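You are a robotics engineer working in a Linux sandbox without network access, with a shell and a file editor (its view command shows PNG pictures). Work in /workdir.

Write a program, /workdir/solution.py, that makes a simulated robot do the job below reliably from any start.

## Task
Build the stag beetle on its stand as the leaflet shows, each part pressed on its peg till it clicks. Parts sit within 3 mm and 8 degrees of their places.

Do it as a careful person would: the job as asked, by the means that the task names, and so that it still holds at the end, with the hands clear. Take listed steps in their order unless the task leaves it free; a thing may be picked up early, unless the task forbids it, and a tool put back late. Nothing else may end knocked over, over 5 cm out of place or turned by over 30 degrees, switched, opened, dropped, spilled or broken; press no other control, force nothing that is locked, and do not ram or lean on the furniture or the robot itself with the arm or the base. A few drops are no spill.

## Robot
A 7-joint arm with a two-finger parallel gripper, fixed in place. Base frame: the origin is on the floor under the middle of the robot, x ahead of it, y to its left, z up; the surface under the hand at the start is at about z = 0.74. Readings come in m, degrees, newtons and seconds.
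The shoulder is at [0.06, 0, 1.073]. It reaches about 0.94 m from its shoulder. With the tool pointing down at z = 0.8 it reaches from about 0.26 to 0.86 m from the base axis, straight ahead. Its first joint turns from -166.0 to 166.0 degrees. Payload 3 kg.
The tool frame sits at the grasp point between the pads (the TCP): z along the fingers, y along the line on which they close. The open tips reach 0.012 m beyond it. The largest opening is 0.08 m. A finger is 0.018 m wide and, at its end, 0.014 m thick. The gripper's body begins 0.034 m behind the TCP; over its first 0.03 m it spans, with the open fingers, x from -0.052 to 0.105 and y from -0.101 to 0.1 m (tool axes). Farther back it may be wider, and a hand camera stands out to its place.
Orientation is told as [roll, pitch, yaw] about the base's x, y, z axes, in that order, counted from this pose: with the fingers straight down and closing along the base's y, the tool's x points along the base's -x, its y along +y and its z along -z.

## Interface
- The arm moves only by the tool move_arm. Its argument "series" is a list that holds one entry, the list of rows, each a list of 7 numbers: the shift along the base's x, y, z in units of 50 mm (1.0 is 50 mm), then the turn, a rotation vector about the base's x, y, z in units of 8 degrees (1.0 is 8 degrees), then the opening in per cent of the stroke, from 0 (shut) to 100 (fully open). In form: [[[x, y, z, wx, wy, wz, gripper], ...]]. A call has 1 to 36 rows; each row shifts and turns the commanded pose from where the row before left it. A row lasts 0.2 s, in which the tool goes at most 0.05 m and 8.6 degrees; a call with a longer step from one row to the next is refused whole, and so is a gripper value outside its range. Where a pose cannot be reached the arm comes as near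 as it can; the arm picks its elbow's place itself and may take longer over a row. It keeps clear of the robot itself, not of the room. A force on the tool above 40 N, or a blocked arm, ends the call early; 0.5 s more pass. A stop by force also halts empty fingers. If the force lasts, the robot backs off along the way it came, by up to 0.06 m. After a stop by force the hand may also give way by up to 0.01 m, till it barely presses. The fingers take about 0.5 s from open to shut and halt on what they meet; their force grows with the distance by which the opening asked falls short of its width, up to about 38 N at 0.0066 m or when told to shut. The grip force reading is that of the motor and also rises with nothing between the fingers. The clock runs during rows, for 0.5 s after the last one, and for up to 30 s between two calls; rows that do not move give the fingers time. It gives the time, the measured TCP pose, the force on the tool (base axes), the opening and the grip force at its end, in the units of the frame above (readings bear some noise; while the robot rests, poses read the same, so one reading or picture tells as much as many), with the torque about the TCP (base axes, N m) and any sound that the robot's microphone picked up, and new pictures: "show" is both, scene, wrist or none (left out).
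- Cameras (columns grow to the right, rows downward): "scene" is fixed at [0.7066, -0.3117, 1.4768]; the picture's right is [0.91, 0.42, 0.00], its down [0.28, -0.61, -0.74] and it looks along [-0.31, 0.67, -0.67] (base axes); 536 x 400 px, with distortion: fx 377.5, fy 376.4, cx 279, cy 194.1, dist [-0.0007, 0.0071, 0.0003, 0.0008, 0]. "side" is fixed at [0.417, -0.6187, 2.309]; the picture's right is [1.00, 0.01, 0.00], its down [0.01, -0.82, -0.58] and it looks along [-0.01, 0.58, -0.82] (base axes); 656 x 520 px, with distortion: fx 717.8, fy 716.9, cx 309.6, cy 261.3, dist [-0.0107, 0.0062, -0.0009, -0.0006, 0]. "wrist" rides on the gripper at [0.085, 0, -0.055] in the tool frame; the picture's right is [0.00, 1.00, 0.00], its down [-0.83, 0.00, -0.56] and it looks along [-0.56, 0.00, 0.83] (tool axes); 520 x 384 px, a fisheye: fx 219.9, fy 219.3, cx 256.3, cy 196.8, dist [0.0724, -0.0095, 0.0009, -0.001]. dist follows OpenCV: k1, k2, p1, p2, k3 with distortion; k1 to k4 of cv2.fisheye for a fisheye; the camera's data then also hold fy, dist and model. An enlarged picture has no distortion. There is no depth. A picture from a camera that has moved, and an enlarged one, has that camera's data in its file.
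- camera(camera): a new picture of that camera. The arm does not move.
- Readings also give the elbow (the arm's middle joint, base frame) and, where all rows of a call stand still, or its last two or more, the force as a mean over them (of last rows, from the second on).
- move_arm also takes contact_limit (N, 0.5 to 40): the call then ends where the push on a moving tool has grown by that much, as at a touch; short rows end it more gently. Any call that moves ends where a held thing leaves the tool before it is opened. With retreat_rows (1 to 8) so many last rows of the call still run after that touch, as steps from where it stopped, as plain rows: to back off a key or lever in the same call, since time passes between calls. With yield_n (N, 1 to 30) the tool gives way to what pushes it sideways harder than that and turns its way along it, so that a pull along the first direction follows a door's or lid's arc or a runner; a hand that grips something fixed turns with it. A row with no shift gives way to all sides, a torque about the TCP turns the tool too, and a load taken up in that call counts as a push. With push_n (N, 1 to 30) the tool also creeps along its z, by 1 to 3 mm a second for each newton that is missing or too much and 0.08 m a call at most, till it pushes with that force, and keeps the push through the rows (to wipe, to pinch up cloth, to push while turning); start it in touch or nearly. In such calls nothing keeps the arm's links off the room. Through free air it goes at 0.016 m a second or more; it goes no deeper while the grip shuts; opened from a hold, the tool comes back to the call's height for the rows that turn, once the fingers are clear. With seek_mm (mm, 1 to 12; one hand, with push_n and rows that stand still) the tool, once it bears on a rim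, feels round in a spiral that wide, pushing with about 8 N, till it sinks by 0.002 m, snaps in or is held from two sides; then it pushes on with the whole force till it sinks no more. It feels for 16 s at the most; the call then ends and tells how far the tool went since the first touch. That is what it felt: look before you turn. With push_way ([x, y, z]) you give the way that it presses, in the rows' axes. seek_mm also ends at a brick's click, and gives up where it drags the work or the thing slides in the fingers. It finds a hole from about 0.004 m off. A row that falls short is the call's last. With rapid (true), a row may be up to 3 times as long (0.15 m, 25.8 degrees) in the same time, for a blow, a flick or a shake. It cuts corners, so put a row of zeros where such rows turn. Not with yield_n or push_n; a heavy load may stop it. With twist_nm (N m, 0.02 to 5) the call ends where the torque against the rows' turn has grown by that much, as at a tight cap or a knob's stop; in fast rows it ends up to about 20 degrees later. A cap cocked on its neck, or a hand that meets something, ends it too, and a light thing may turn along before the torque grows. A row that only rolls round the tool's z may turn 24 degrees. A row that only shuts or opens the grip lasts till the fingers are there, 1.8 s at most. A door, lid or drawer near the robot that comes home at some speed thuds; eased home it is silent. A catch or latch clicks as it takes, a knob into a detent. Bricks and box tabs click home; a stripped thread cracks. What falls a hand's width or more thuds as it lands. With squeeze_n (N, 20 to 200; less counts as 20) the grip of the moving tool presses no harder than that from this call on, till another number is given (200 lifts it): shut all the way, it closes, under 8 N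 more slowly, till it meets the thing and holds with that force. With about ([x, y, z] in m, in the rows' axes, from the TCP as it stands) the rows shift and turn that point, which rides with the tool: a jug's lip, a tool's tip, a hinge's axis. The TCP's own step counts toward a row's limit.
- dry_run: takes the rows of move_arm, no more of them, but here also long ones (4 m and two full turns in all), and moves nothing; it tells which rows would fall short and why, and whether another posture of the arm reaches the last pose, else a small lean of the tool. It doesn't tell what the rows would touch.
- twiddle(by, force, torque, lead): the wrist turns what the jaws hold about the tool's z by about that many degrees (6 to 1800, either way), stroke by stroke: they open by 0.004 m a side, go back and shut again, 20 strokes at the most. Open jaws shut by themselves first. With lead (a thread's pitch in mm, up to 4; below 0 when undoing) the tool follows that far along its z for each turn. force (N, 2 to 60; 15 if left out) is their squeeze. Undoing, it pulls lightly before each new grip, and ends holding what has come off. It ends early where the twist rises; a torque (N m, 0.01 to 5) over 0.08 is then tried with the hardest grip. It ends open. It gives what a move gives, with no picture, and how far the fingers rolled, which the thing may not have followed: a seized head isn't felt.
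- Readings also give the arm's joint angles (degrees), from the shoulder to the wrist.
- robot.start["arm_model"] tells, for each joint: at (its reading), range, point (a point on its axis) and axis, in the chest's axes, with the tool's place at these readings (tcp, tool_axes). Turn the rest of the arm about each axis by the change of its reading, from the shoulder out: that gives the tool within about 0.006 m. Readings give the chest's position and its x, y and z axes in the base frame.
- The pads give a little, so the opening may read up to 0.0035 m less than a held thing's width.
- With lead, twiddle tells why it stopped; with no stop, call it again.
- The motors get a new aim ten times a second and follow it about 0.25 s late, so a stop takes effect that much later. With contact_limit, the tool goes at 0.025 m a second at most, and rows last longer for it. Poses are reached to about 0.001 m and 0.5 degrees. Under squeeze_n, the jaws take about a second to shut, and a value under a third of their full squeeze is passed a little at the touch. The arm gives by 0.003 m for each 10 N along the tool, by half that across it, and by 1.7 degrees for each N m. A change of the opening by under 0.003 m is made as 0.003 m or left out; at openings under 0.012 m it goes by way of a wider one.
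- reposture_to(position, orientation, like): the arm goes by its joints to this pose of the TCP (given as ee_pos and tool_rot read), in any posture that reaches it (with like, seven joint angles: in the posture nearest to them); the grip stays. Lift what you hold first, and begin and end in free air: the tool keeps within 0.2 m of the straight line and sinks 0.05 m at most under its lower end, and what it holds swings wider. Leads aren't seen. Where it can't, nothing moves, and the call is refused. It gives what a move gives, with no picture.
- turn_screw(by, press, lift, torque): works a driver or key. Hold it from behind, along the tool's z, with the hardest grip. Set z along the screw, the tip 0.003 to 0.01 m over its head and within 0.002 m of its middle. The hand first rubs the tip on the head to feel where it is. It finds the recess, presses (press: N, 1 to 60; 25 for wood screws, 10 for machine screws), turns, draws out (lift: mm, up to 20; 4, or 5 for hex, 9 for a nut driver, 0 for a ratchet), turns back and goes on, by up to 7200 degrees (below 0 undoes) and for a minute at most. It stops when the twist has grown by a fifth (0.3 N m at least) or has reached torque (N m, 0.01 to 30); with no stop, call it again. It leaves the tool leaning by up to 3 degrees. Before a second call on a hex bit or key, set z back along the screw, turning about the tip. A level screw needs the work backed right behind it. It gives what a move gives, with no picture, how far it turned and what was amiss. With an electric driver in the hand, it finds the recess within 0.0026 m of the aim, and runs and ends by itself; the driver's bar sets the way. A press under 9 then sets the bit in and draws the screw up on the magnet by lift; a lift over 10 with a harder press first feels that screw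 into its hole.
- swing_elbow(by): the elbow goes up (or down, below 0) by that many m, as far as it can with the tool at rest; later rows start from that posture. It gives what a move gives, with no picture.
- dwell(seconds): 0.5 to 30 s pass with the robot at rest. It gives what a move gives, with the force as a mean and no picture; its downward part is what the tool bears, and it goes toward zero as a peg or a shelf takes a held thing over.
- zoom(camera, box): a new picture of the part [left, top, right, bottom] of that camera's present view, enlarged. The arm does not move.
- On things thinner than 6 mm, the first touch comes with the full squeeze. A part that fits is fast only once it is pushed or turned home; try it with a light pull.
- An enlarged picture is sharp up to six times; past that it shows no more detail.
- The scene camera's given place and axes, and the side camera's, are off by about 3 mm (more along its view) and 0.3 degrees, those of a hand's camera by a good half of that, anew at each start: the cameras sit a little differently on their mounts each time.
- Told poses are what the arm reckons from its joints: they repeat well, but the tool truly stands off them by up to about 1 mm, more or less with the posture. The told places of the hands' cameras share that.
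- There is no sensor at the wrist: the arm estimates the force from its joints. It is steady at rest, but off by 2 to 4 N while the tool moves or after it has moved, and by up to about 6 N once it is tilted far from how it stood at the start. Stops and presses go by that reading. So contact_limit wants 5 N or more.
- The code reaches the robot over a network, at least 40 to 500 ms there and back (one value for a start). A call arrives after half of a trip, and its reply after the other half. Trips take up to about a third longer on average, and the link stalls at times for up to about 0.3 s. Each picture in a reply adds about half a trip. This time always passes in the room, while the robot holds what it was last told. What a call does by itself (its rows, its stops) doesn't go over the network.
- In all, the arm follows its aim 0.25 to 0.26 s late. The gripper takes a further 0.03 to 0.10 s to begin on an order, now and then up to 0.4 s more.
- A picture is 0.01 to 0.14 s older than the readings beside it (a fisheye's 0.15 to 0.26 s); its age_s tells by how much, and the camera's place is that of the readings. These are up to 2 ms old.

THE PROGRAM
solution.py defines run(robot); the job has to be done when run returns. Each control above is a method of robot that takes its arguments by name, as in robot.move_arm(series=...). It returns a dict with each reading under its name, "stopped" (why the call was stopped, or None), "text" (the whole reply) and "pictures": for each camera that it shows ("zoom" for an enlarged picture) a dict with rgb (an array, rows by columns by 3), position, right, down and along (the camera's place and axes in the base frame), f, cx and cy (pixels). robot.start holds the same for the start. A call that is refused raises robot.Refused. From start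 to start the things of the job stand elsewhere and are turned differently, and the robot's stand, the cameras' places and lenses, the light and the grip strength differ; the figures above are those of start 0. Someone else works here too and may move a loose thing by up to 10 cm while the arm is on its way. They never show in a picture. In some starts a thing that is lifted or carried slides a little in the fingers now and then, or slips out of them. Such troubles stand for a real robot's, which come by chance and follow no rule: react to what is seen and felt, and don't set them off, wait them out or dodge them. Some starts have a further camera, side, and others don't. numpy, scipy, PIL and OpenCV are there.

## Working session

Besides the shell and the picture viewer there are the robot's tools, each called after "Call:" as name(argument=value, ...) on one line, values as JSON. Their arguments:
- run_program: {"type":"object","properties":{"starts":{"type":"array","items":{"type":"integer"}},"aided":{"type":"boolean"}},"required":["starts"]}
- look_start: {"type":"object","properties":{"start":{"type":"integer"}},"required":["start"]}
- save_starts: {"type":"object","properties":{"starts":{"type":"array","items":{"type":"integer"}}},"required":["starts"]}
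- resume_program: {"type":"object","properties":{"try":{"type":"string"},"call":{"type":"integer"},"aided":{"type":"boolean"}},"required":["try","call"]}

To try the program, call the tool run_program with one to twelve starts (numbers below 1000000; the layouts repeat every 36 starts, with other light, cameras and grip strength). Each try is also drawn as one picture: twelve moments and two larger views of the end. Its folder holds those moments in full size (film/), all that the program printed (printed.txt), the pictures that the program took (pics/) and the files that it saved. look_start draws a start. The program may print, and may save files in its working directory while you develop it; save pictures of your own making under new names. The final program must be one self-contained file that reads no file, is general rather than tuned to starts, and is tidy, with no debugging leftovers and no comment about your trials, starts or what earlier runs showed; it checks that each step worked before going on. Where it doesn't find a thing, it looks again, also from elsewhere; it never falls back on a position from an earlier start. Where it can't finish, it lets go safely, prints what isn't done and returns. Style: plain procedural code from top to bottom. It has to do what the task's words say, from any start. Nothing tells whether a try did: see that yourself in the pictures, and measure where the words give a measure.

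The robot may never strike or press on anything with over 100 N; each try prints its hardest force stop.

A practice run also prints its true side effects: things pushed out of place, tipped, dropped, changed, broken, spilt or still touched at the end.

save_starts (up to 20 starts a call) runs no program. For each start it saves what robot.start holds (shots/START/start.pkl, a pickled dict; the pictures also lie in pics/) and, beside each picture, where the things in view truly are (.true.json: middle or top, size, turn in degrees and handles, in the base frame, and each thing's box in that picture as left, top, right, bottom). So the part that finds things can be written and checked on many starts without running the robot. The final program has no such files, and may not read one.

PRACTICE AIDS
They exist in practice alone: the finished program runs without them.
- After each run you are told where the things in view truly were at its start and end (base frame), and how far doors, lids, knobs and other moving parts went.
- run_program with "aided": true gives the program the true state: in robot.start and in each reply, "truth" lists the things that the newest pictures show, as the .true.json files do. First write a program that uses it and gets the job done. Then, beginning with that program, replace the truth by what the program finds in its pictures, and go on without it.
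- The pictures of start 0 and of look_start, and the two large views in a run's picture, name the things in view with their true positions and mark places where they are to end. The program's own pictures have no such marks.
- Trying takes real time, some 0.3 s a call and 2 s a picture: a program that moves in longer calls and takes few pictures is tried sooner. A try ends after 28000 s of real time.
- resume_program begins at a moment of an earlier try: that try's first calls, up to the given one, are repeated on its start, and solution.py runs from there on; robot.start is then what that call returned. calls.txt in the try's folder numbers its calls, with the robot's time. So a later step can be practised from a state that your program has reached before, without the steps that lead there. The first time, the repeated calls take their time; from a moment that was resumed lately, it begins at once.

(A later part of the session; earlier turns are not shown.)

View /workdir/v/a.png

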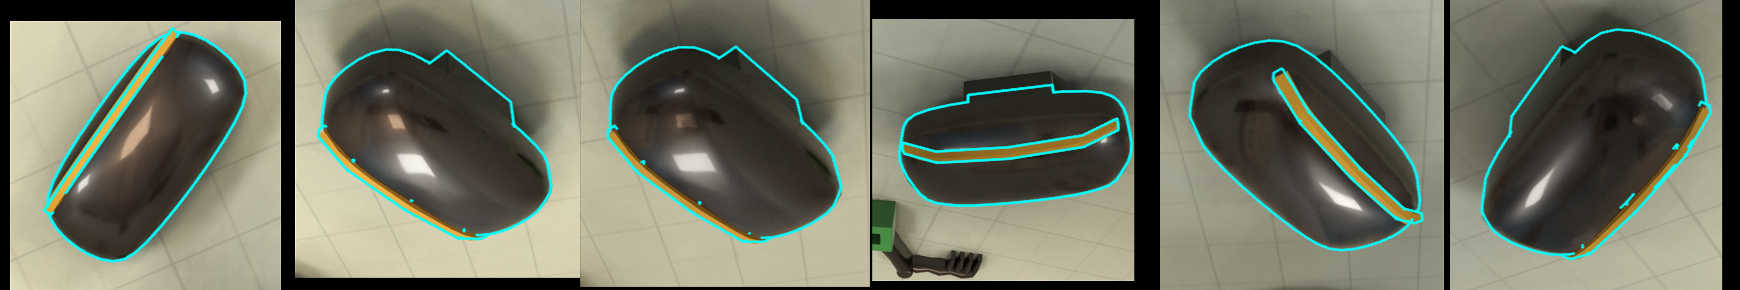

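```bash
cd /workdir && ls && wc -l src/*.py && cat src/a_geom.py
```

```text
b_shapes.bak
base.py
cal.py
cal16.pkl
cal7.pkl
cal7b.pkl
dv.py
ex1.py
ex2.py
ex3.py
ex4.py
f_legs.py
f_rest.py
f_stand.py
geo.py
hand.txt
mat0.py
mats.pkl
mont.py
pics
prim.py
refit.py
runs
shots
solution.py
src
start0
t1.py
t2.py
t3.py
t4.py
tru.py
v
   55 src/a_geom.py
  167 src/b_shapes.py
  174 src/c_see.py
  217 src/d_arm.py
  199 src/e_find.py
   54 src/f_survey.py
  866 total
"""Builds the stag beetle on its stand. Lengths are in mm, angles in degrees, poses are 4x4 matrices."""
import cv2
import numpy as np
from scipy.interpolate import CubicSpline
from scipy.spatial import ConvexHull
from scipy.spatial.transform import Rotation


# ---------------------------------------------------------------- poses

def pose(x=0.0, y=0.0, z=0.0, yaw=0.0):
    c, s = np.cos(np.radians(yaw)), np.sin(np.radians(yaw))
    return np.array([[c, -s, 0, x], [s, c, 0, y], [0, 0, 1, z], [0, 0, 0, 1.0]])


def twist(shift=(0, 0, 0), turn=(0, 0, 0)):
    T = pose(*shift)
    T[:3, :3] = cv2.Rodrigues(np.radians(np.asarray(turn, float)))[0]
    return T


def inverse(T):
    return np.linalg.inv(T)


def apply(T, points):
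    return np.asarray(points, float) @ T[:3, :3].T + T[:3, 3]


def rotation_of(T):
    return Rotation.from_matrix(T[:3, :3]).as_rotvec(degrees=True)


def yaw_of(T):
    return np.degrees(np.arctan2(T[1, 0] - T[0, 1], T[0, 0] + T[1, 1]))


def tilt_of(T):
    return np.degrees(np.arccos(np.clip(T[2, 2], -1, 1)))


def raised(T, dz):
    return pose(0, 0, dz) @ T


def wrap(angle):
    return (angle + 180) % 360 - 180


DOWN = np.diag([-1.0, 1.0, -1.0, 1.0])


def hand_pose(x, y, z, yaw, lean=0.0, roll=0.0):
    """Fingers down, the camera behind them as seen along yaw; lean tips the wrist ahead."""
    return pose(x, y, z, yaw) @ twist(turn=(roll, 0, 0)) @ twist(turn=(0, lean, 0)) @ DOWN
```

```bash
cd /workdir && cat src/b_shapes.py
```

```text
# ---------------------------------------------------------------- shapes
# A shape is a list of coloured convex solids. A part's origin is the mouth of its socket, and
# its axes are the stand's when it sits in its place: x to the right, y towards the head.

def prism(outline, levels):
    """Stacks copies of an outline at the (height, scale) levels."""
    outline = np.asarray(outline, float)
    middle = (outline.max(0) + outline.min(0)) / 2
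    return np.vstack([np.c_[middle + (outline - middle) * k, np.full(len(outline), z)] for z, k in levels])


def block(x, y, sx, sy, z0, z1):
    return prism([(x + a * sx / 2, y + b * sy / 2) for a in (-1, 1) for b in (-1, 1)], [(z0, 1), (z1, 1)])


def peg(x, y, sx, sy, z0, z1):
    return np.vstack([block(x, y, sx, sy, z0, z1 - 2), block(x, y, sx - 2.4, sy - 2.4, z0, z1)])


def rounded(x, y, sx, sy, r):
    a = np.radians(np.arange(0, 91, 22.5))
    corner = np.c_[sx / 2 - r + r * np.cos(a), sy / 2 - r + r * np.sin(a)]
    return np.vstack([corner, corner[::-1] * (-1, 1), -corner, corner[::-1] * (1, -1)]) + (x, y)


def knob(x, y, r, z0, z1):
    return prism(rounded(x, y, 2 * r, 2 * r, r), [(z0, 1), (z1 - 1, 1), (z1, 0.6)])


def both_sides(half):
    return half + [(-x, y) for x, y in half[::-1] if x]


def smooth(outline):
    n = len(outline)
    return CubicSpline(np.arange(n + 1), outline + outline[:1], bc_type="periodic")(np.arange(3 * n) / 3)


def limb(colour, stations):
    """Upright sides and a round back, through the (x, y, half width, height) stations."""
    stations = np.array(stations, float)
    way = np.gradient(stations[:, :2], axis=0)
    way /= np.linalg.norm(way, axis=1, keepdims=True)
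    a = np.radians(np.arange(0, 181, 30))
    across, up = np.r_[1, np.cos(a), -1], np.r_[0, 0.55 + 0.45 * np.sin(a), 0]
    rings = [np.c_[x - dy * w * across, y + dx * w * across, h * up] for (x, y, w, h), (dx, dy) in zip(stations, way)]
    return [(colour, np.vstack(pair)) for pair in zip(rings, rings[1:])]


def stripe(colour, half, r):
    """A thin square band along a path and its mirror image."""
    path = [(-x, y, z) for x, y, z in half[:0:-1]] + half
    rings = [[(x, y + a, z + b) for a in (-r, r) for b in (-r, r)] for x, y, z in path]
    return [(colour, np.vstack(pair)) for pair in zip(rings, rings[1:])]


def hub(colour):
    return [(colour, block(0, 0, 14, 14, 0, 11)), ("hole", block(0, 0, 6.6, 6.6, 10.9, 11.05))]


def leg(colour, thigh, knee, shin, foot):
    return hub(colour) + limb("black", thigh) + [("black", knob(*knee))] + limb("black", shin) + limb("black", foot)


LIMB_PEGS = {"hind leg": ("blue", 20, -4), "middle leg": ("yellow", 20, 20), "front leg": ("red", 20, 51),
             "jaw": ("rust", 11.5, 94), "feeler": ("green", 28, 82)}
BODY_PEGS = {"abdomen": -42, "thorax": 8, "neck shield": 51, "head": 76}
DECK = 36

RIGHT_PARTS = {
    "hind leg": leg("blue",
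                    [(6.7, -3.9, 3.6, 10.3), (13.9, -8.1, 5.3, 11.7), (21.6, -12.7, 6.0, 12.2), (29.2, -17.2, 5.4, 11.1),
                     (36.1, -21.3, 3.9, 9.5)], (37.7, -22.2, 4.0, 0, 9.1),
                    [(38.5, -26.3, 2.5, 8.2), (47.2, -70.2, 3.9, 7.8)], [(47.6, -70.7, 1.9, 4.9), (67.5, -101.4, 1.9, 3.6)]),
    "middle leg": leg("yellow",
                      [(6.9, -0.5, 3.8, 9.9), (14.9, -0.8, 5.3, 11.8), (23.7, -1.4, 6.1, 12.0), (32.4, -1.9, 5.3, 11.2),
                       (40.4, -2.3, 3.9, 9.2)], (41.8, -2.4, 4.0, 0, 9.1),
                      [(44.1, -5.3, 2.5, 8.2), (67.4, -36.4, 3.9, 8.0)], [(67.8, -36.6, 1.9, 5.1), (96.5, -53.3, 1.8, 3.7)]),
    "front leg": leg("red",
                     [(6.7, 1.8, 3.5, 10.4), (13.1, 3.5, 5.0, 12.0), (20.4, 5.5, 5.9, 12.7), (27.9, 7.6, 5.2, 11.8),
                      (34.0, 9.2, 3.8, 10.1)], (36.0, 9.8, 4.0, 0, 9.4),
                     [(37.7, 13.4, 2.4, 8.6), (54.0, 47.7, 3.8, 8.2)], [(54.3, 48.1, 1.9, 5.1), (72.5, 71.4, 1.9, 3.7)]),
    "jaw": hub("rust")
    + limb("rust", [(0.8, 6.2, 4.6, 11.1), (9.2, 18.4, 6.0, 12.4), (16.3, 30.8, 5.5, 11.7), (17.8, 41.8, 4.9, 11.3),
                    (16.2, 52.1, 4.1, 10.1), (9.1, 64.8, 3.6, 7.6), (-1.8, 72.5, 0.7, 4.2)])
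    + limb("rust", [(12.8, 39.8, 4.0, 11.1), (-0.1, 43.0, 0.3, 2.8)]) + limb("rust", [(12.1, 55.9, 1.8, 5.8), (-0.5, 58.3, 0.6, 3.6)]),
    "feeler": leg("green", [(6.7, 2.6, 2.3, 9.2), (25.9, 10.3, 2.3, 8.2)], (27.0, 10.7, 2.8, 0, 8.4),
                  [(27.5, 13.3, 1.8, 6.2), (29.0, 25.8, 1.7, 5.8)], [(25.6, 25.9, 4.7, 6.8), (27.5, 37.1, 5.0, 4.7)]),
    "wing": hub("amber")
    + limb("rust", [(6.9, 1.0, 3.3, 11.0), (45.0, 4.5, 3.1, 8.3), (74.0, 1.2, 1.7, 6.2), (96.7, -3.7, 1.0, 3.0)])
    + [("amber", prism(smooth([(7.7, -3.2), (29.8, 0.3), (59.8, 1.9), (90.4, 0), (108.8, -7.9), (117.4, -21.2),
                               (103.9, -35.1), (75.0, -41.0), (47.7, -37.0), (22.4, -20.9)]), [(0, 1), (1.8, 1)]))],
    "wing case": hub("rust") + limb("rust", [(7.2, 0.1, 4.7, 10.6), (16.0, 1.5, 5.8, 10.4)])
    + [("rust", prism(smooth([(11.5, 0.8), (22.2, 14.4), (44.6, 24.6), (71.9, 28.0), (93.9, 21.2), (104.8, 10.7),
                              (94.7, -0.2), (72.4, -9.0), (44.1, -11.9), (20.9, -8.6)]),
                      [(0, 1), (8.0, 1), (11.2, 0.94), (14.0, 0.57), (16.0, 0.20)]))],
}

MIDDLE_PARTS = {
    "thorax": [("black", block(0, 0, 23.8, 37.9, 0, 12.6)),
               ("black", prism(rounded(0, 0, 55.4, 47.5, 11.4), [(12.6, 1), (17, 1), (18, 0.97)])),
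               ("black", block(0, 13.0, 38.6, 14.8, 18, 29.3))]
    + [("amber", peg(x, -12.0, 6, 6, 18, 27.2)) for x in (-12, 12)]
    + [("rust", peg(x, 13.0, 6, 6, 29.5, 38.7)) for x in (-12, 12)],
    "abdomen": [("brown", block(0, 0, 30.5, 35.7, 0, 8.8)),
                ("brown", prism(smooth(both_sides([(0, 25.2), (16.8, 22.3), (22.9, 13.2), (23.6, -1.4), (19.6, -18.3),
                                                   (10.1, -30.6), (0, -34.4)])),
                                [(8.0, 1), (15.5, 1), (17.9, 0.91), (20.5, 0.60), (22.0, 0.20)]))],
    "head": [("black", block(0, 0, 29.3, 17.8, 0, 11.9)), ("black", block(0, 15.4, 3.3, 16.7, 0, 11.5)),
             ("black", prism(smooth(both_sides([(0, 26.3), (22.3, 24.0), (33.9, 17.0), (38.6, 7.1), (36.5, -4.0),
                                                (24.6, -7.7), (0, -8.4)])),
                             [(11.0, 1), (17.6, 1), (20.1, 0.94), (22.6, 0.73), (24.0, 0.30)]))]
    + [("amber", knob(x, 11.7, 4.4, 20.5, 22.8)) for x in (-29.3, 29.3)],
    "neck shield": [("black", block(0, 0, 23.4, 20.4, 0, 11.2)),
                    ("black", prism(smooth(both_sides([(0, 12.2), (18.4, 11.3), (28.0, 7.1), (30.4, -3.1),
                                                       (28.3, -12.1), (20.2, -17.1), (0, -18.4)])),
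                                    [(11.0, 1), (17.6, 1), (22.0, 0.91), (24.0, 0.79), (27.0, 0.30)]))]
    + stripe("yellow", [(0, -13.7, 25.7), (18.0, -13.7, 24.6), (27.0, -13.7, 20.3)], 1.0),
    "name plate": [("black", block(0, 0, 63.6, 17.7, 0, 14.6)), ("label", block(0, 0, 59.9, 14.0, 15, 15.2))],
}

STAND = ([("wood", prism(rounded(0, 0, 110, 225, 20), [(0, 1), (18, 1)])),
          ("brown", prism(both_sides([(14, -64), (27.5, -13), (28.5, 57), (28.5, 72)]), [(31, 1), (DECK, 1)])),
          ("brown", prism(both_sides([(28.5, 57), (35, 72), (35, 89), (19, 101)]), [(31, 1), (DECK, 1)])),
          ("white", peg(0, -95, 16, 6, 18, 24.5))]
         + [(colour, peg(s * x, y, 6, 6, DECK, DECK + 9)) for colour, x, y in LIMB_PEGS.values() for s in (-1, 1)]
         + [("white", peg(0, y, 8, 10, DECK, DECK + 8)) for y in BODY_PEGS.values()])

FINGER = [("black", block(0, 5, 18.6, 10, -8.5, 12.2)), ("grey", block(0, 12, 18.6, 4.6, -8.5, 12.2)),
          ("grey", np.vstack([block(0, 11, 19, 8, -8, -6), block(0, 14, 22, 26, -40, -24)]))]


def solid(colour, corners):
    hull = ConvexHull(corners)
    corners = corners[hull.vertices]
    middle = (corners.max(0) + corners.min(0)) / 2
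    return {"colour": colour, "corners": corners, "planes": np.unique(hull.equations.round(5), axis=0),
            "faces": hull.points[hull.simplices], "middle": middle,
            "radius": np.linalg.norm(corners - middle, axis=1).max()}


def surface_points(shape, spacing):
    """The corners and points strewn over the faces, about a spacing apart."""
    faces = np.vstack([s["faces"] for s in shape])
    area = np.linalg.norm(np.cross(faces[:, 1] - faces[:, 0], faces[:, 2] - faces[:, 0]), axis=1) / 2
    chance = np.random.default_rng(0)
    faces = faces[chance.choice(len(faces), int(area.sum() / spacing ** 2), p=area / area.sum())]
    strewn = np.einsum("ij,ijk->ik", chance.dirichlet((1, 1, 1), len(faces)), faces)
    return np.vstack([strewn] + [s["corners"] for s in shape])


SHAPES = {name: [solid(*s) for s in solids]
          for name, solids in {**MIDDLE_PARTS, "stand": STAND, "finger": FINGER}.items()}
SEATS = {"name plate": pose(0, -95, 18), **{name: pose(0, y, DECK) for name, y in BODY_PEGS.items()}}
RIGHT_SEATS = {"wing": (12, -4, 54), "wing case": (12, 21, 65.5),
               **{kind: (x, y, DECK) for kind, (_, x, y) in LIMB_PEGS.items()}}
for kind, solids in RIGHT_PARTS.items():
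    for side, sign in (("left", -1), ("right", 1)):
        SHAPES[f"{side} {kind}"] = [solid(colour, corners * (sign, 1, 1)) for colour, corners in solids]
        SEATS[f"{side} {kind}"] = pose(*np.multiply(RIGHT_SEATS[kind], (sign, 1, 1)))
SURFACES = {name: surface_points(shape, 1.6) for name, shape in SHAPES.items()}

ORDER = ["left hind leg", "right hind leg", "left middle leg", "right middle leg", "left front leg",
         "right front leg", "left jaw", "right jaw", "left feeler", "right feeler", "thorax", "abdomen", "head",
         "neck shield", "name plate", "left wing", "right wing", "left wing case", "right wing case"]
```

```bash
cd /workdir && cat src/c_see.py src/d_arm.py
```

```text
# ---------------------------------------------------------------- cameras

def view_of(picture):
    """A picture with its camera's told pose, and a softened copy in which edges are sought."""
    view = dict(picture)
    u, _, v = np.linalg.svd(np.array([picture["right"], picture["down"], picture["along"]]).T)
    view["pose"] = pose(*np.array(picture["position"]) * 1000)
    view["pose"][:3, :3] = u @ v
    view["soft"] = np.sqrt(cv2.GaussianBlur(picture["rgb"].astype(np.float32), (0, 0), 0.8) + 25)
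    return view


def project(view, points):
    q = apply(inverse(view["pose"]), points)
    if view.get("model") == "fisheye":
        r = np.hypot(q[..., 0], q[..., 1]) + 1e-9
        a = np.arctan2(r, q[..., 2])
        scale = a * np.polyval(list(view["dist"])[3::-1] + [1], a * a) / r
    else:
        scale = 1 / np.maximum(q[..., 2], 1)
    return q[..., :2] * (scale * view["f"])[..., None] + (view["cx"], view["cy"])


def rays(view, pixels):
    way = np.c_[(pixels - (view["cx"], view["cy"])) / view["f"], np.ones(len(pixels))]
    return way / np.linalg.norm(way, axis=1, keepdims=True) @ view["pose"][:3, :3].T


def in_picture(view, pixels, border=0):
    return ((pixels >= border) & (pixels < np.array(view["rgb"].shape[1::-1]) - 1 - border)).all(-1)


def sample(image, pixels):
    pixels = pixels.astype(np.float32)
    return cv2.remap(image, pixels[..., 0], pixels[..., 1], cv2.INTER_LINEAR, borderMode=cv2.BORDER_REPLICATE)


def plane_grid(xs, ys, z=0.0):
    x, y = np.meshgrid(xs, ys)
    return np.stack([x, y, np.full(x.shape, z)], -1)


def top_view(view, points):
    """The picture's colours at a grid of points, and where the picture covers them."""
    pixels = project(view, points)
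    return sample(view["rgb"], pixels).astype(np.float32), in_picture(view, pixels)


def find_mat(pictures):
    """The pose of the pale mat with wood around it: x along the table, y towards the wall."""
    x, y = np.meshgrid(np.arange(-480, 481, 6), np.arange(-186, 241, 6))
    inner = (abs(x) < 420) & (abs(y) < 150)
    rim = inner & ((abs(x) > 390) | (abs(y) > 120))
    strips = ((abs(x) > 436) & (abs(x) < 452) & (abs(y) < 160)) | ((y < -164) & (y > -178))
    back = (y > 166) & ((abs(x) > 240) | (y < 178))
    pattern = (strips / strips.sum() + back / back.sum() - rim / rim.sum() - inner / inner.sum()).astype(np.float32)
    views = [view_of(pictures[name]) for name in ("scene", "wrist")]
    grid = plane_grid(np.arange(-1000, 1000, 6), np.arange(100, 1050, 6))
    best = (-np.inf, None)
    for yaw in range(-200, 21, 2):
        frame = pose(0, 0, TABLE, yaw)
        points, total = apply(frame, grid), 0
        for view in views:
            rgb, seen = top_view(view, points)
            way = points - view["pose"][:3, 3]
            seen &= way @ view["pose"][:3, 2] > 0.35 * np.linalg.norm(way, axis=-1)
            if seen.any():
                warm = np.log((rgb[..., 0] + 10) / (rgb[..., 2] + 10))
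                wood = np.clip((warm - np.percentile(warm[seen], 25)) / 0.5, 0, 1)
                total = total + cv2.matchTemplate(np.where(seen, wood - 0.3, 0).astype(np.float32), pattern,
                                                  cv2.TM_CCORR)
        if np.ndim(total):
            _, score, _, (u, v) = cv2.minMaxLoc(total)
            if score > best[0]:
                best = (score, frame @ pose(*grid[v, u] + (480, 186, 0)))
    return best[1]


# ---------------------------------------------------------------- fitting shapes to pictures
# A scene is a list of (shape name, pose).

def first_hit(view, pixels, scene):
    """The distance to the nearest solid behind each pixel, and that solid's colour."""
    depth, colours = np.full(len(pixels), np.inf), np.full(len(pixels), "", "U6")
    ways = rays(view, pixels)
    for name, T in scene:
        eye, way = apply(inverse(T), view["pose"][:3, 3]), ways @ T[:3, :3]
        for s in SHAPES[name]:
            off = s["middle"] - eye
            near = np.flatnonzero(off @ off - (way @ off) ** 2 < s["radius"] ** 2)
            if len(near):
                slope = way[near] @ s["planes"][:, :3].T + 1e-12
                reach = -(s["planes"][:, :3] @ eye + s["planes"][:, 3]) / slope
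                enter = np.where(slope < 0, reach, 0).max(1)
                hit = (enter < np.where(slope > 0, reach, np.inf).min(1)) & (enter < depth[near])
                depth[near[hit]], colours[near[hit]] = enter[hit], s["colour"]
    return depth, colours


def outline(view, name, T, others=(), step=3.0):
    """Points of the shape where the picture should show an edge, with the edge's outward normals."""
    points, normals, colours = [], [], []
    for s in SHAPES[name]:
        pixels = project(view, apply(T, s["corners"]))
        a = cv2.convexHull(pixels.astype(np.float32), returnPoints=False)[:, 0]
        b = np.roll(a, -1)
        side = pixels[b] - pixels[a]
        length = np.linalg.norm(side, axis=1) + 1e-9
        ends = np.cumsum(length)
        along = np.arange(step / 2, min(ends[-1], 6000), step)
        k = np.searchsorted(ends, along)
        share = (1 - (ends[k] - along) / length[k])[:, None]
        points.append(s["corners"][a[k]] * (1 - share) + s["corners"][b[k]] * share)
        normals.append(side[k, ::-1] * (1, -1) / length[k, None])
        colours += [s["colour"]] * len(k)
    points, normals, colours = np.vstack(points), np.vstack(normals), np.array(colours)
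    placed = apply(T, points)
    pixels, distance = project(view, placed), np.linalg.norm(placed - view["pose"][:3, 3], axis=1)
    depth, beyond = first_hit(view, pixels + normals * (0.4 * view["f"] / distance)[:, None], [(name, T), *others])
    keep = (depth > distance - 1.5) & (beyond != colours) & (colours != "wood") & in_picture(view, pixels, 4)
    return points[keep], normals[keep]


def edge_strength(view, pixels, normals, offsets):
    """The colour step across each outline point's normal, at offsets half a pixel apart."""
    if not len(pixels):
        return np.zeros((0, len(offsets)))
    offsets = np.r_[offsets[0] - 0.5, offsets, offsets[-1] + 0.5]
    line = pixels[:, None] + normals[:, None] * offsets[None, :, None]
    aside = (normals[:, ::-1] * (1.5, -1.5))[:, None]
    profile = (sample(view["soft"], line) + sample(view["soft"], line + aside) + sample(view["soft"], line - aside)) / 3
    return np.linalg.norm(profile[:, 2:] - profile[:, :-2], axis=2)


def nearest_edges(view, name, T, others, radius):
    """Outline points, their normals, the pixels of the edges near them, and whether there is one."""
    points, normals = outline(view, name, T, others)
    pixels = project(view, apply(T, points))
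    offsets = np.arange(-radius - 0.5, radius + 0.6, 0.5)
    strength = edge_strength(view, pixels, normals, offsets)
    k = np.clip((strength * np.exp(-0.8 * (offsets / radius) ** 2)).argmax(1), 1, len(offsets) - 2)
    rows = np.arange(len(k))
    for _ in range(2):
        k = np.clip(k + np.argmax([strength[rows, k + d] for d in (-1, 0, 1)], axis=0) - 1, 1, len(offsets) - 2)
    before, peak, after = (strength[rows, k + d] for d in (-1, 0, 1))
    offset = offsets[k] + 0.5 * np.clip(0.5 * (before - after) / np.minimum(before - 2 * peak + after, -1e-6), -1, 1)
    return points, normals, pixels + normals * offset[:, None], (peak >= np.maximum(before, after)) & (peak > 0.25)


def align(setup, spread, radii):
    """Finds the unknowns, each about its spread from zero, that put the outlines on the edges.

    setup(unknowns) gives a list of (view, shape name, pose, other things in the scene).
    """
    spread = np.asarray(spread, float)
    x = np.zeros(len(spread))
    for radius in radii:
        matches = [nearest_edges(*item, radius) for item in setup(x)]

        def misses(x):
            return np.concatenate([((project(view, apply(T, points)) - edges) * normals).sum(1)[ok]
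                                   for (view, _, T, _), (points, normals, edges, ok) in zip(setup(x), matches)])

        miss = misses(x)
        slopes = np.stack([(misses(x + d) - miss) / 1e-3 for d in 1e-3 * np.eye(len(x))], 1)
        step = np.zeros(len(x))
        for softness in (0.6, 0.4, 0.3, 0.3):
            weight = 1 / (1 + ((miss + slopes @ step) / (softness * radius)) ** 2) ** 2 / radius ** 2
            step = -np.linalg.solve(slopes.T @ (slopes * weight[:, None]) + np.diag(spread ** -2),
                                    slopes.T @ (weight * miss) + x / spread ** 2)
        x = x + step
    return x


# ---------------------------------------------------------------- reach and room

TABLE = 740.0
SHOULDER = np.array([60.0, 0.0, 1073.0])
UPPER_ARM, FOREARM = 326.6, 392.8

# Boxes in the tool frame, as (x0, x1, y0, y1, z0, z1).
HAND = [(-19, 19, -101, 101, -70, -34), (-25, 25, -104, 104, -125, -70), (-33, 33, -90, 90, -145, -98),
        (-33, 33, -55, 55, -100, -70), (-52, -19, -17, 17, -80, -36), (72, 110, -14, 14, -85, -47),
        (25, 75, -6, 6, -100, -62), (-46, 46, -22, 22, -280, -100), (-22, 22, -46, 46, -280, -100),
        (-37, 37, -37, 37, -280, -100)]


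def posture(T):
    """The wrist's centre, its distance from the shoulder, and the last joint's angle, with the elbow up."""
    flange, down = apply(T, (0, 0, -207)), T[:3, 2]
    forearm = flange - SHOULDER
    for _ in range(3):
        out = forearm - (forearm @ down) * down
        out /= np.linalg.norm(out)
        wrist = flange - 88 * out
        span = np.linalg.norm(wrist - SHOULDER)
        line = (wrist - SHOULDER) / span
        up = np.array([0, 0, 1.0]) - line[2] * line
        bend = np.arccos(np.clip((FOREARM ** 2 + span ** 2 - UPPER_ARM ** 2) / (2 * FOREARM * span), -1, 1)) - 0.21
        forearm = np.cos(bend) * line - np.sin(bend) * up / np.linalg.norm(up)
    return wrist, span, wrap(np.degrees(np.arctan2(out @ T[:3, 1], -out @ T[:3, 0])) + 45) - 45


def reachable(T):
    _, span, last_joint = posture(T)
    return 250 < span < 706 and -198 < last_joint < 108


def box_gap(points, box):
    """The least distance of the points from a box; below zero where one is inside."""
    if not len(points):
        return np.inf
    low, high = np.array(box[0::2]), np.array(box[1::2])
    out = np.maximum(low - points, points - high)
    gap = out.max(1)
    close = gap < gap.min() * 1.5
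    return gap.min() if gap.min() <= 0 else np.linalg.norm(np.maximum(out[close], 0), axis=1).min()


def box_corners(boxes):
    return np.array([(x, y, z) for b in boxes for x in b[0:2] for y in b[2:4] for z in b[4:6]], float)


HAND_CORNERS = box_corners(HAND)


def finger_boxes(narrowest, widest):
    """The room that the fingers take between two openings."""
    a, b = narrowest / 2, widest / 2
    right = [(-9, 9, a, b + 14, -6, 12), (-10, 10, a, b + 20, -14, -6), (-11, 11, a, b + 26, -34, -14)]
    return right + [(x0, x1, -y1, -y0, z0, z1) for x0, x1, y0, y1, z0, z1 in right]


def things_as_points(job, without=()):
    return np.vstack([np.zeros((0, 3))] + [apply(T, SURFACES[name]) for name, T in job["poses"].items()
                                           if name not in without])


def hand_gap(job, T, points):
    """How far the hand and the wrist keep from the points, the room, the wall and the table."""
    mat, wrist = job["mat"], posture(T)[0]
    corners = apply(T, HAND_CORNERS)
    points = np.vstack([points[points[:, 2] > corners[:, 2].min() - 25], job["room"]])
    local = apply(inverse(T), points)
    local = local[(abs(local[:, :2]) < 150).all(1) & (local[:, 2] < 10) & (local[:, 2] > -320)]
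    return min(min(box_gap(local, box) for box in HAND),
               np.linalg.norm(job["room"] - wrist, axis=1).min() - 105,
               job["wall"] - apply(inverse(mat), corners)[:, 1].max(),
               job["wall"] - apply(inverse(mat), wrist)[1] - 105,
               corners[:, 2].min() - mat[2, 3] + 3)


def boxes_gap(job, T, boxes, points):
    """How far boxes in the tool frame keep from the points, the room and the wall."""
    corners = box_corners(boxes)
    points = np.vstack([points, job["room"]])
    points = points[(abs(points - T[:3, 3]) < np.linalg.norm(corners, axis=1).max() + 25).all(1)]
    local = apply(inverse(T), points)
    return min(min(box_gap(local, box) for box in boxes),
               job["wall"] - apply(inverse(job["mat"]) @ T, corners)[:, 1].max())


# ---------------------------------------------------------------- moving

def note(job, reply):
    T = pose(*np.array(reply["ee_pos"]) * 1000)
    T[:3, :3] = Rotation.from_euler("xyz", reply["tool_rot"], degrees=True).as_matrix()
    job["tool"], job["width"] = T @ DOWN, reply["grip_width"] * 1000
    job["force"] = np.array(reply.get("mean force", reply["wrist_force"]))


def between(A, B, step=40.0):
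    """Poses from A to B, turning the way that the last joint allows."""
    ends = []
    for T in (A, B):
        upright = T @ DOWN
        yaw = yaw_of(upright)
        turned = np.degrees(np.arctan2(T[1, 3], T[0, 3] - SHOULDER[0])) - posture(T)[2]
        ends.append(np.r_[T[:3, 3], turned + wrap(yaw - turned), rotation_of(upright @ pose(yaw=-yaw))])
    a, b = ends
    n = int(np.ceil(max(np.linalg.norm((b - a)[:3]) / step, np.linalg.norm((b - a)[3:]) / 7.5, 1)))
    return [twist(v[:3], v[4:]) @ pose(yaw=v[3]) @ DOWN for v in np.linspace(a, b, n + 1)[1:]]


def move(job, targets, opening=None, rest=0, step=40.0, **options):
    """Goes through the poses and rests some rows. Tells whether nothing stopped the arm."""
    if opening is not None:
        job["opening"] = float(np.clip(opening, 0, 80))
    path = [job["aim"]]
    for target in targets:
        path += between(path[-1], target, step)
    path += path[-1:] * rest
    rows = [[*map(float, (b - a)[:3, 3] / 50), *map(float, rotation_of(b @ inverse(a)) / 8), job["opening"] / 0.8]
            for a, b in zip(path, path[1:])]
    job["clicked"] = False
    for first in range(0, len(rows), 36):
        reply = job["robot"].move_arm(series=[rows[first:first + 36]], **options)
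        note(job, reply)
        job["clicked"] |= "snap" in str(reply.get("heard", ""))
        if reply["stopped"] or "out of reach" in reply["text"]:
            job["aim"] = job["tool"]
            return False
    job["aim"] = path[-1]
    return True


def travel(job, target, opening=None, rest=2):
    """Goes to a pose by the shortest of a few routes that keeps clear of everything."""
    points = things_as_points(job, [job["held"]])[::3]
    boxes = finger_boxes(0, max(job["width"], opening or 0))
    if job["held"]:
        load = apply(job["in hand"], SURFACES[job["held"]])
        boxes.append(np.c_[load.min(0), load.max(0)].ravel())

    def gap(T):
        return min(hand_gap(job, T, points), boxes_gap(job, T, boxes, points)) if posture(T)[1] < 712 else -1

    def inwards(T, height, inset):
        x, y, z = apply(inverse(job["mat"]), T[:3, 3])
        place = (np.clip(x, inset - 520, 520 - inset), min(y, 220 - inset), max(z, height))
        return pose(*apply(job["mat"], place) - T[:3, 3]) @ T

    needed = min(15, 0.8 * gap(job["aim"]), 0.8 * gap(target))
    best = (-np.inf, None)
    for height, inset in ((0, 0), (110, 0), (110, 130), (130, 220), (200, 130), (200, 260), (300, 260)):
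        route = [inwards(T, height, inset) for T in (job["aim"], target)] + [target] if height else [target]
        least = np.inf
        for T in [T for a, b in zip([job["aim"]] + route, route) for T in between(a, b, 25)]:
            least = min(least, gap(T))
            if least <= best[0]:
                break
        if least > best[0]:
            best = (least, route)
        if least >= needed:
            break
    return best[0] > min(2, needed) and move(job, best[1], opening, rest)


def wrist_view(job, T):
    return {**job["lens"], "pose": T @ job["mount"]}


def photograph(job, points):
    """An enlarged picture from the hand's camera of the part of its view that holds the points."""
    pixels = project(wrist_view(job, job["tool"]), points)
    size = np.array(job["lens"]["rgb"].shape[1::-1])
    middle, half = (pixels.max(0) + pixels.min(0)) / 2, np.clip(np.ptp(pixels, axis=0) / 2, 44, 160)
    middle = np.clip(middle, 44, size - 44)
    box = np.r_[np.maximum(middle - half, 0), np.minimum(middle + half, size)]
    view = view_of(job["robot"].zoom(camera="wrist", box=[int(v) for v in box])["pictures"]["zoom"])
    view["pose"] = view["pose"] @ job["correction"]
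    view["fingers"] = [("finger", job["tool"] @ pose(yaw=yaw) @ pose(y=job["width"] / 2)) for yaw in (0, 180)]
    expose(view, job["cast"])
    return view


def look_at(job, point, radius, distance, yaw=None, slant=0.0):
    """Photographs a disc around a point from as near to straight above as there is room for."""
    mat = job["mat"]
    yaw = yaw_of(job["aim"] @ DOWN) if yaw is None else yaw
    inward = np.r_[SHOULDER[:2] - point[:2], 0]
    sides = [inward / np.linalg.norm(inward), -mat[:3, 1]]
    half_angle = np.degrees(np.arctan(radius / distance))
    choices = []
    for turn in range(-180, 180, 20):
        for lean in (-10, 0, 10, 18, 26):
            T = hand_pose(0, 0, 0, yaw + turn, lean)
            eye = (T @ job["mount"])[:3, 3]
            for off in (0, 10, 20, 30, 40):
                for side in sides[:1 + (off > 0)]:
                    way = side * np.tan(np.radians(off)) + (0, 0, 1)
                    way = way - pose(yaw=yaw + turn)[:3, 0] * np.tan(np.radians(slant))
                    way /= np.linalg.norm(way)
                    x, y, z = -way @ (T @ job["mount"])[:3, :3]
                    if -46 + half_angle < np.degrees(np.arctan2(y, z)) < 13 - half_angle * 0.7 and abs(x) < 0.5:
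                        cost = off + 0.12 * abs(turn) + 0.1 * abs(lean) + 10 * np.hypot(x, y)
                        choices.append((cost, pose(*point + way * distance - eye) @ T))
    points = things_as_points(job, [job["held"]])[::3]
    tries = 0
    for _, T in sorted(choices, key=lambda c: c[0]):
        if (reachable(T) and hand_gap(job, T, points) > 20
                and boxes_gap(job, T, finger_boxes(0, 80), points) > 12):
            if travel(job, T):
                ring = np.radians(np.arange(0, 360, 30))
                return photograph(job, point + radius * np.c_[np.cos(ring), np.sin(ring), 0 * ring])
            tries += 1
            if tries == 4:
                break
    return None
```

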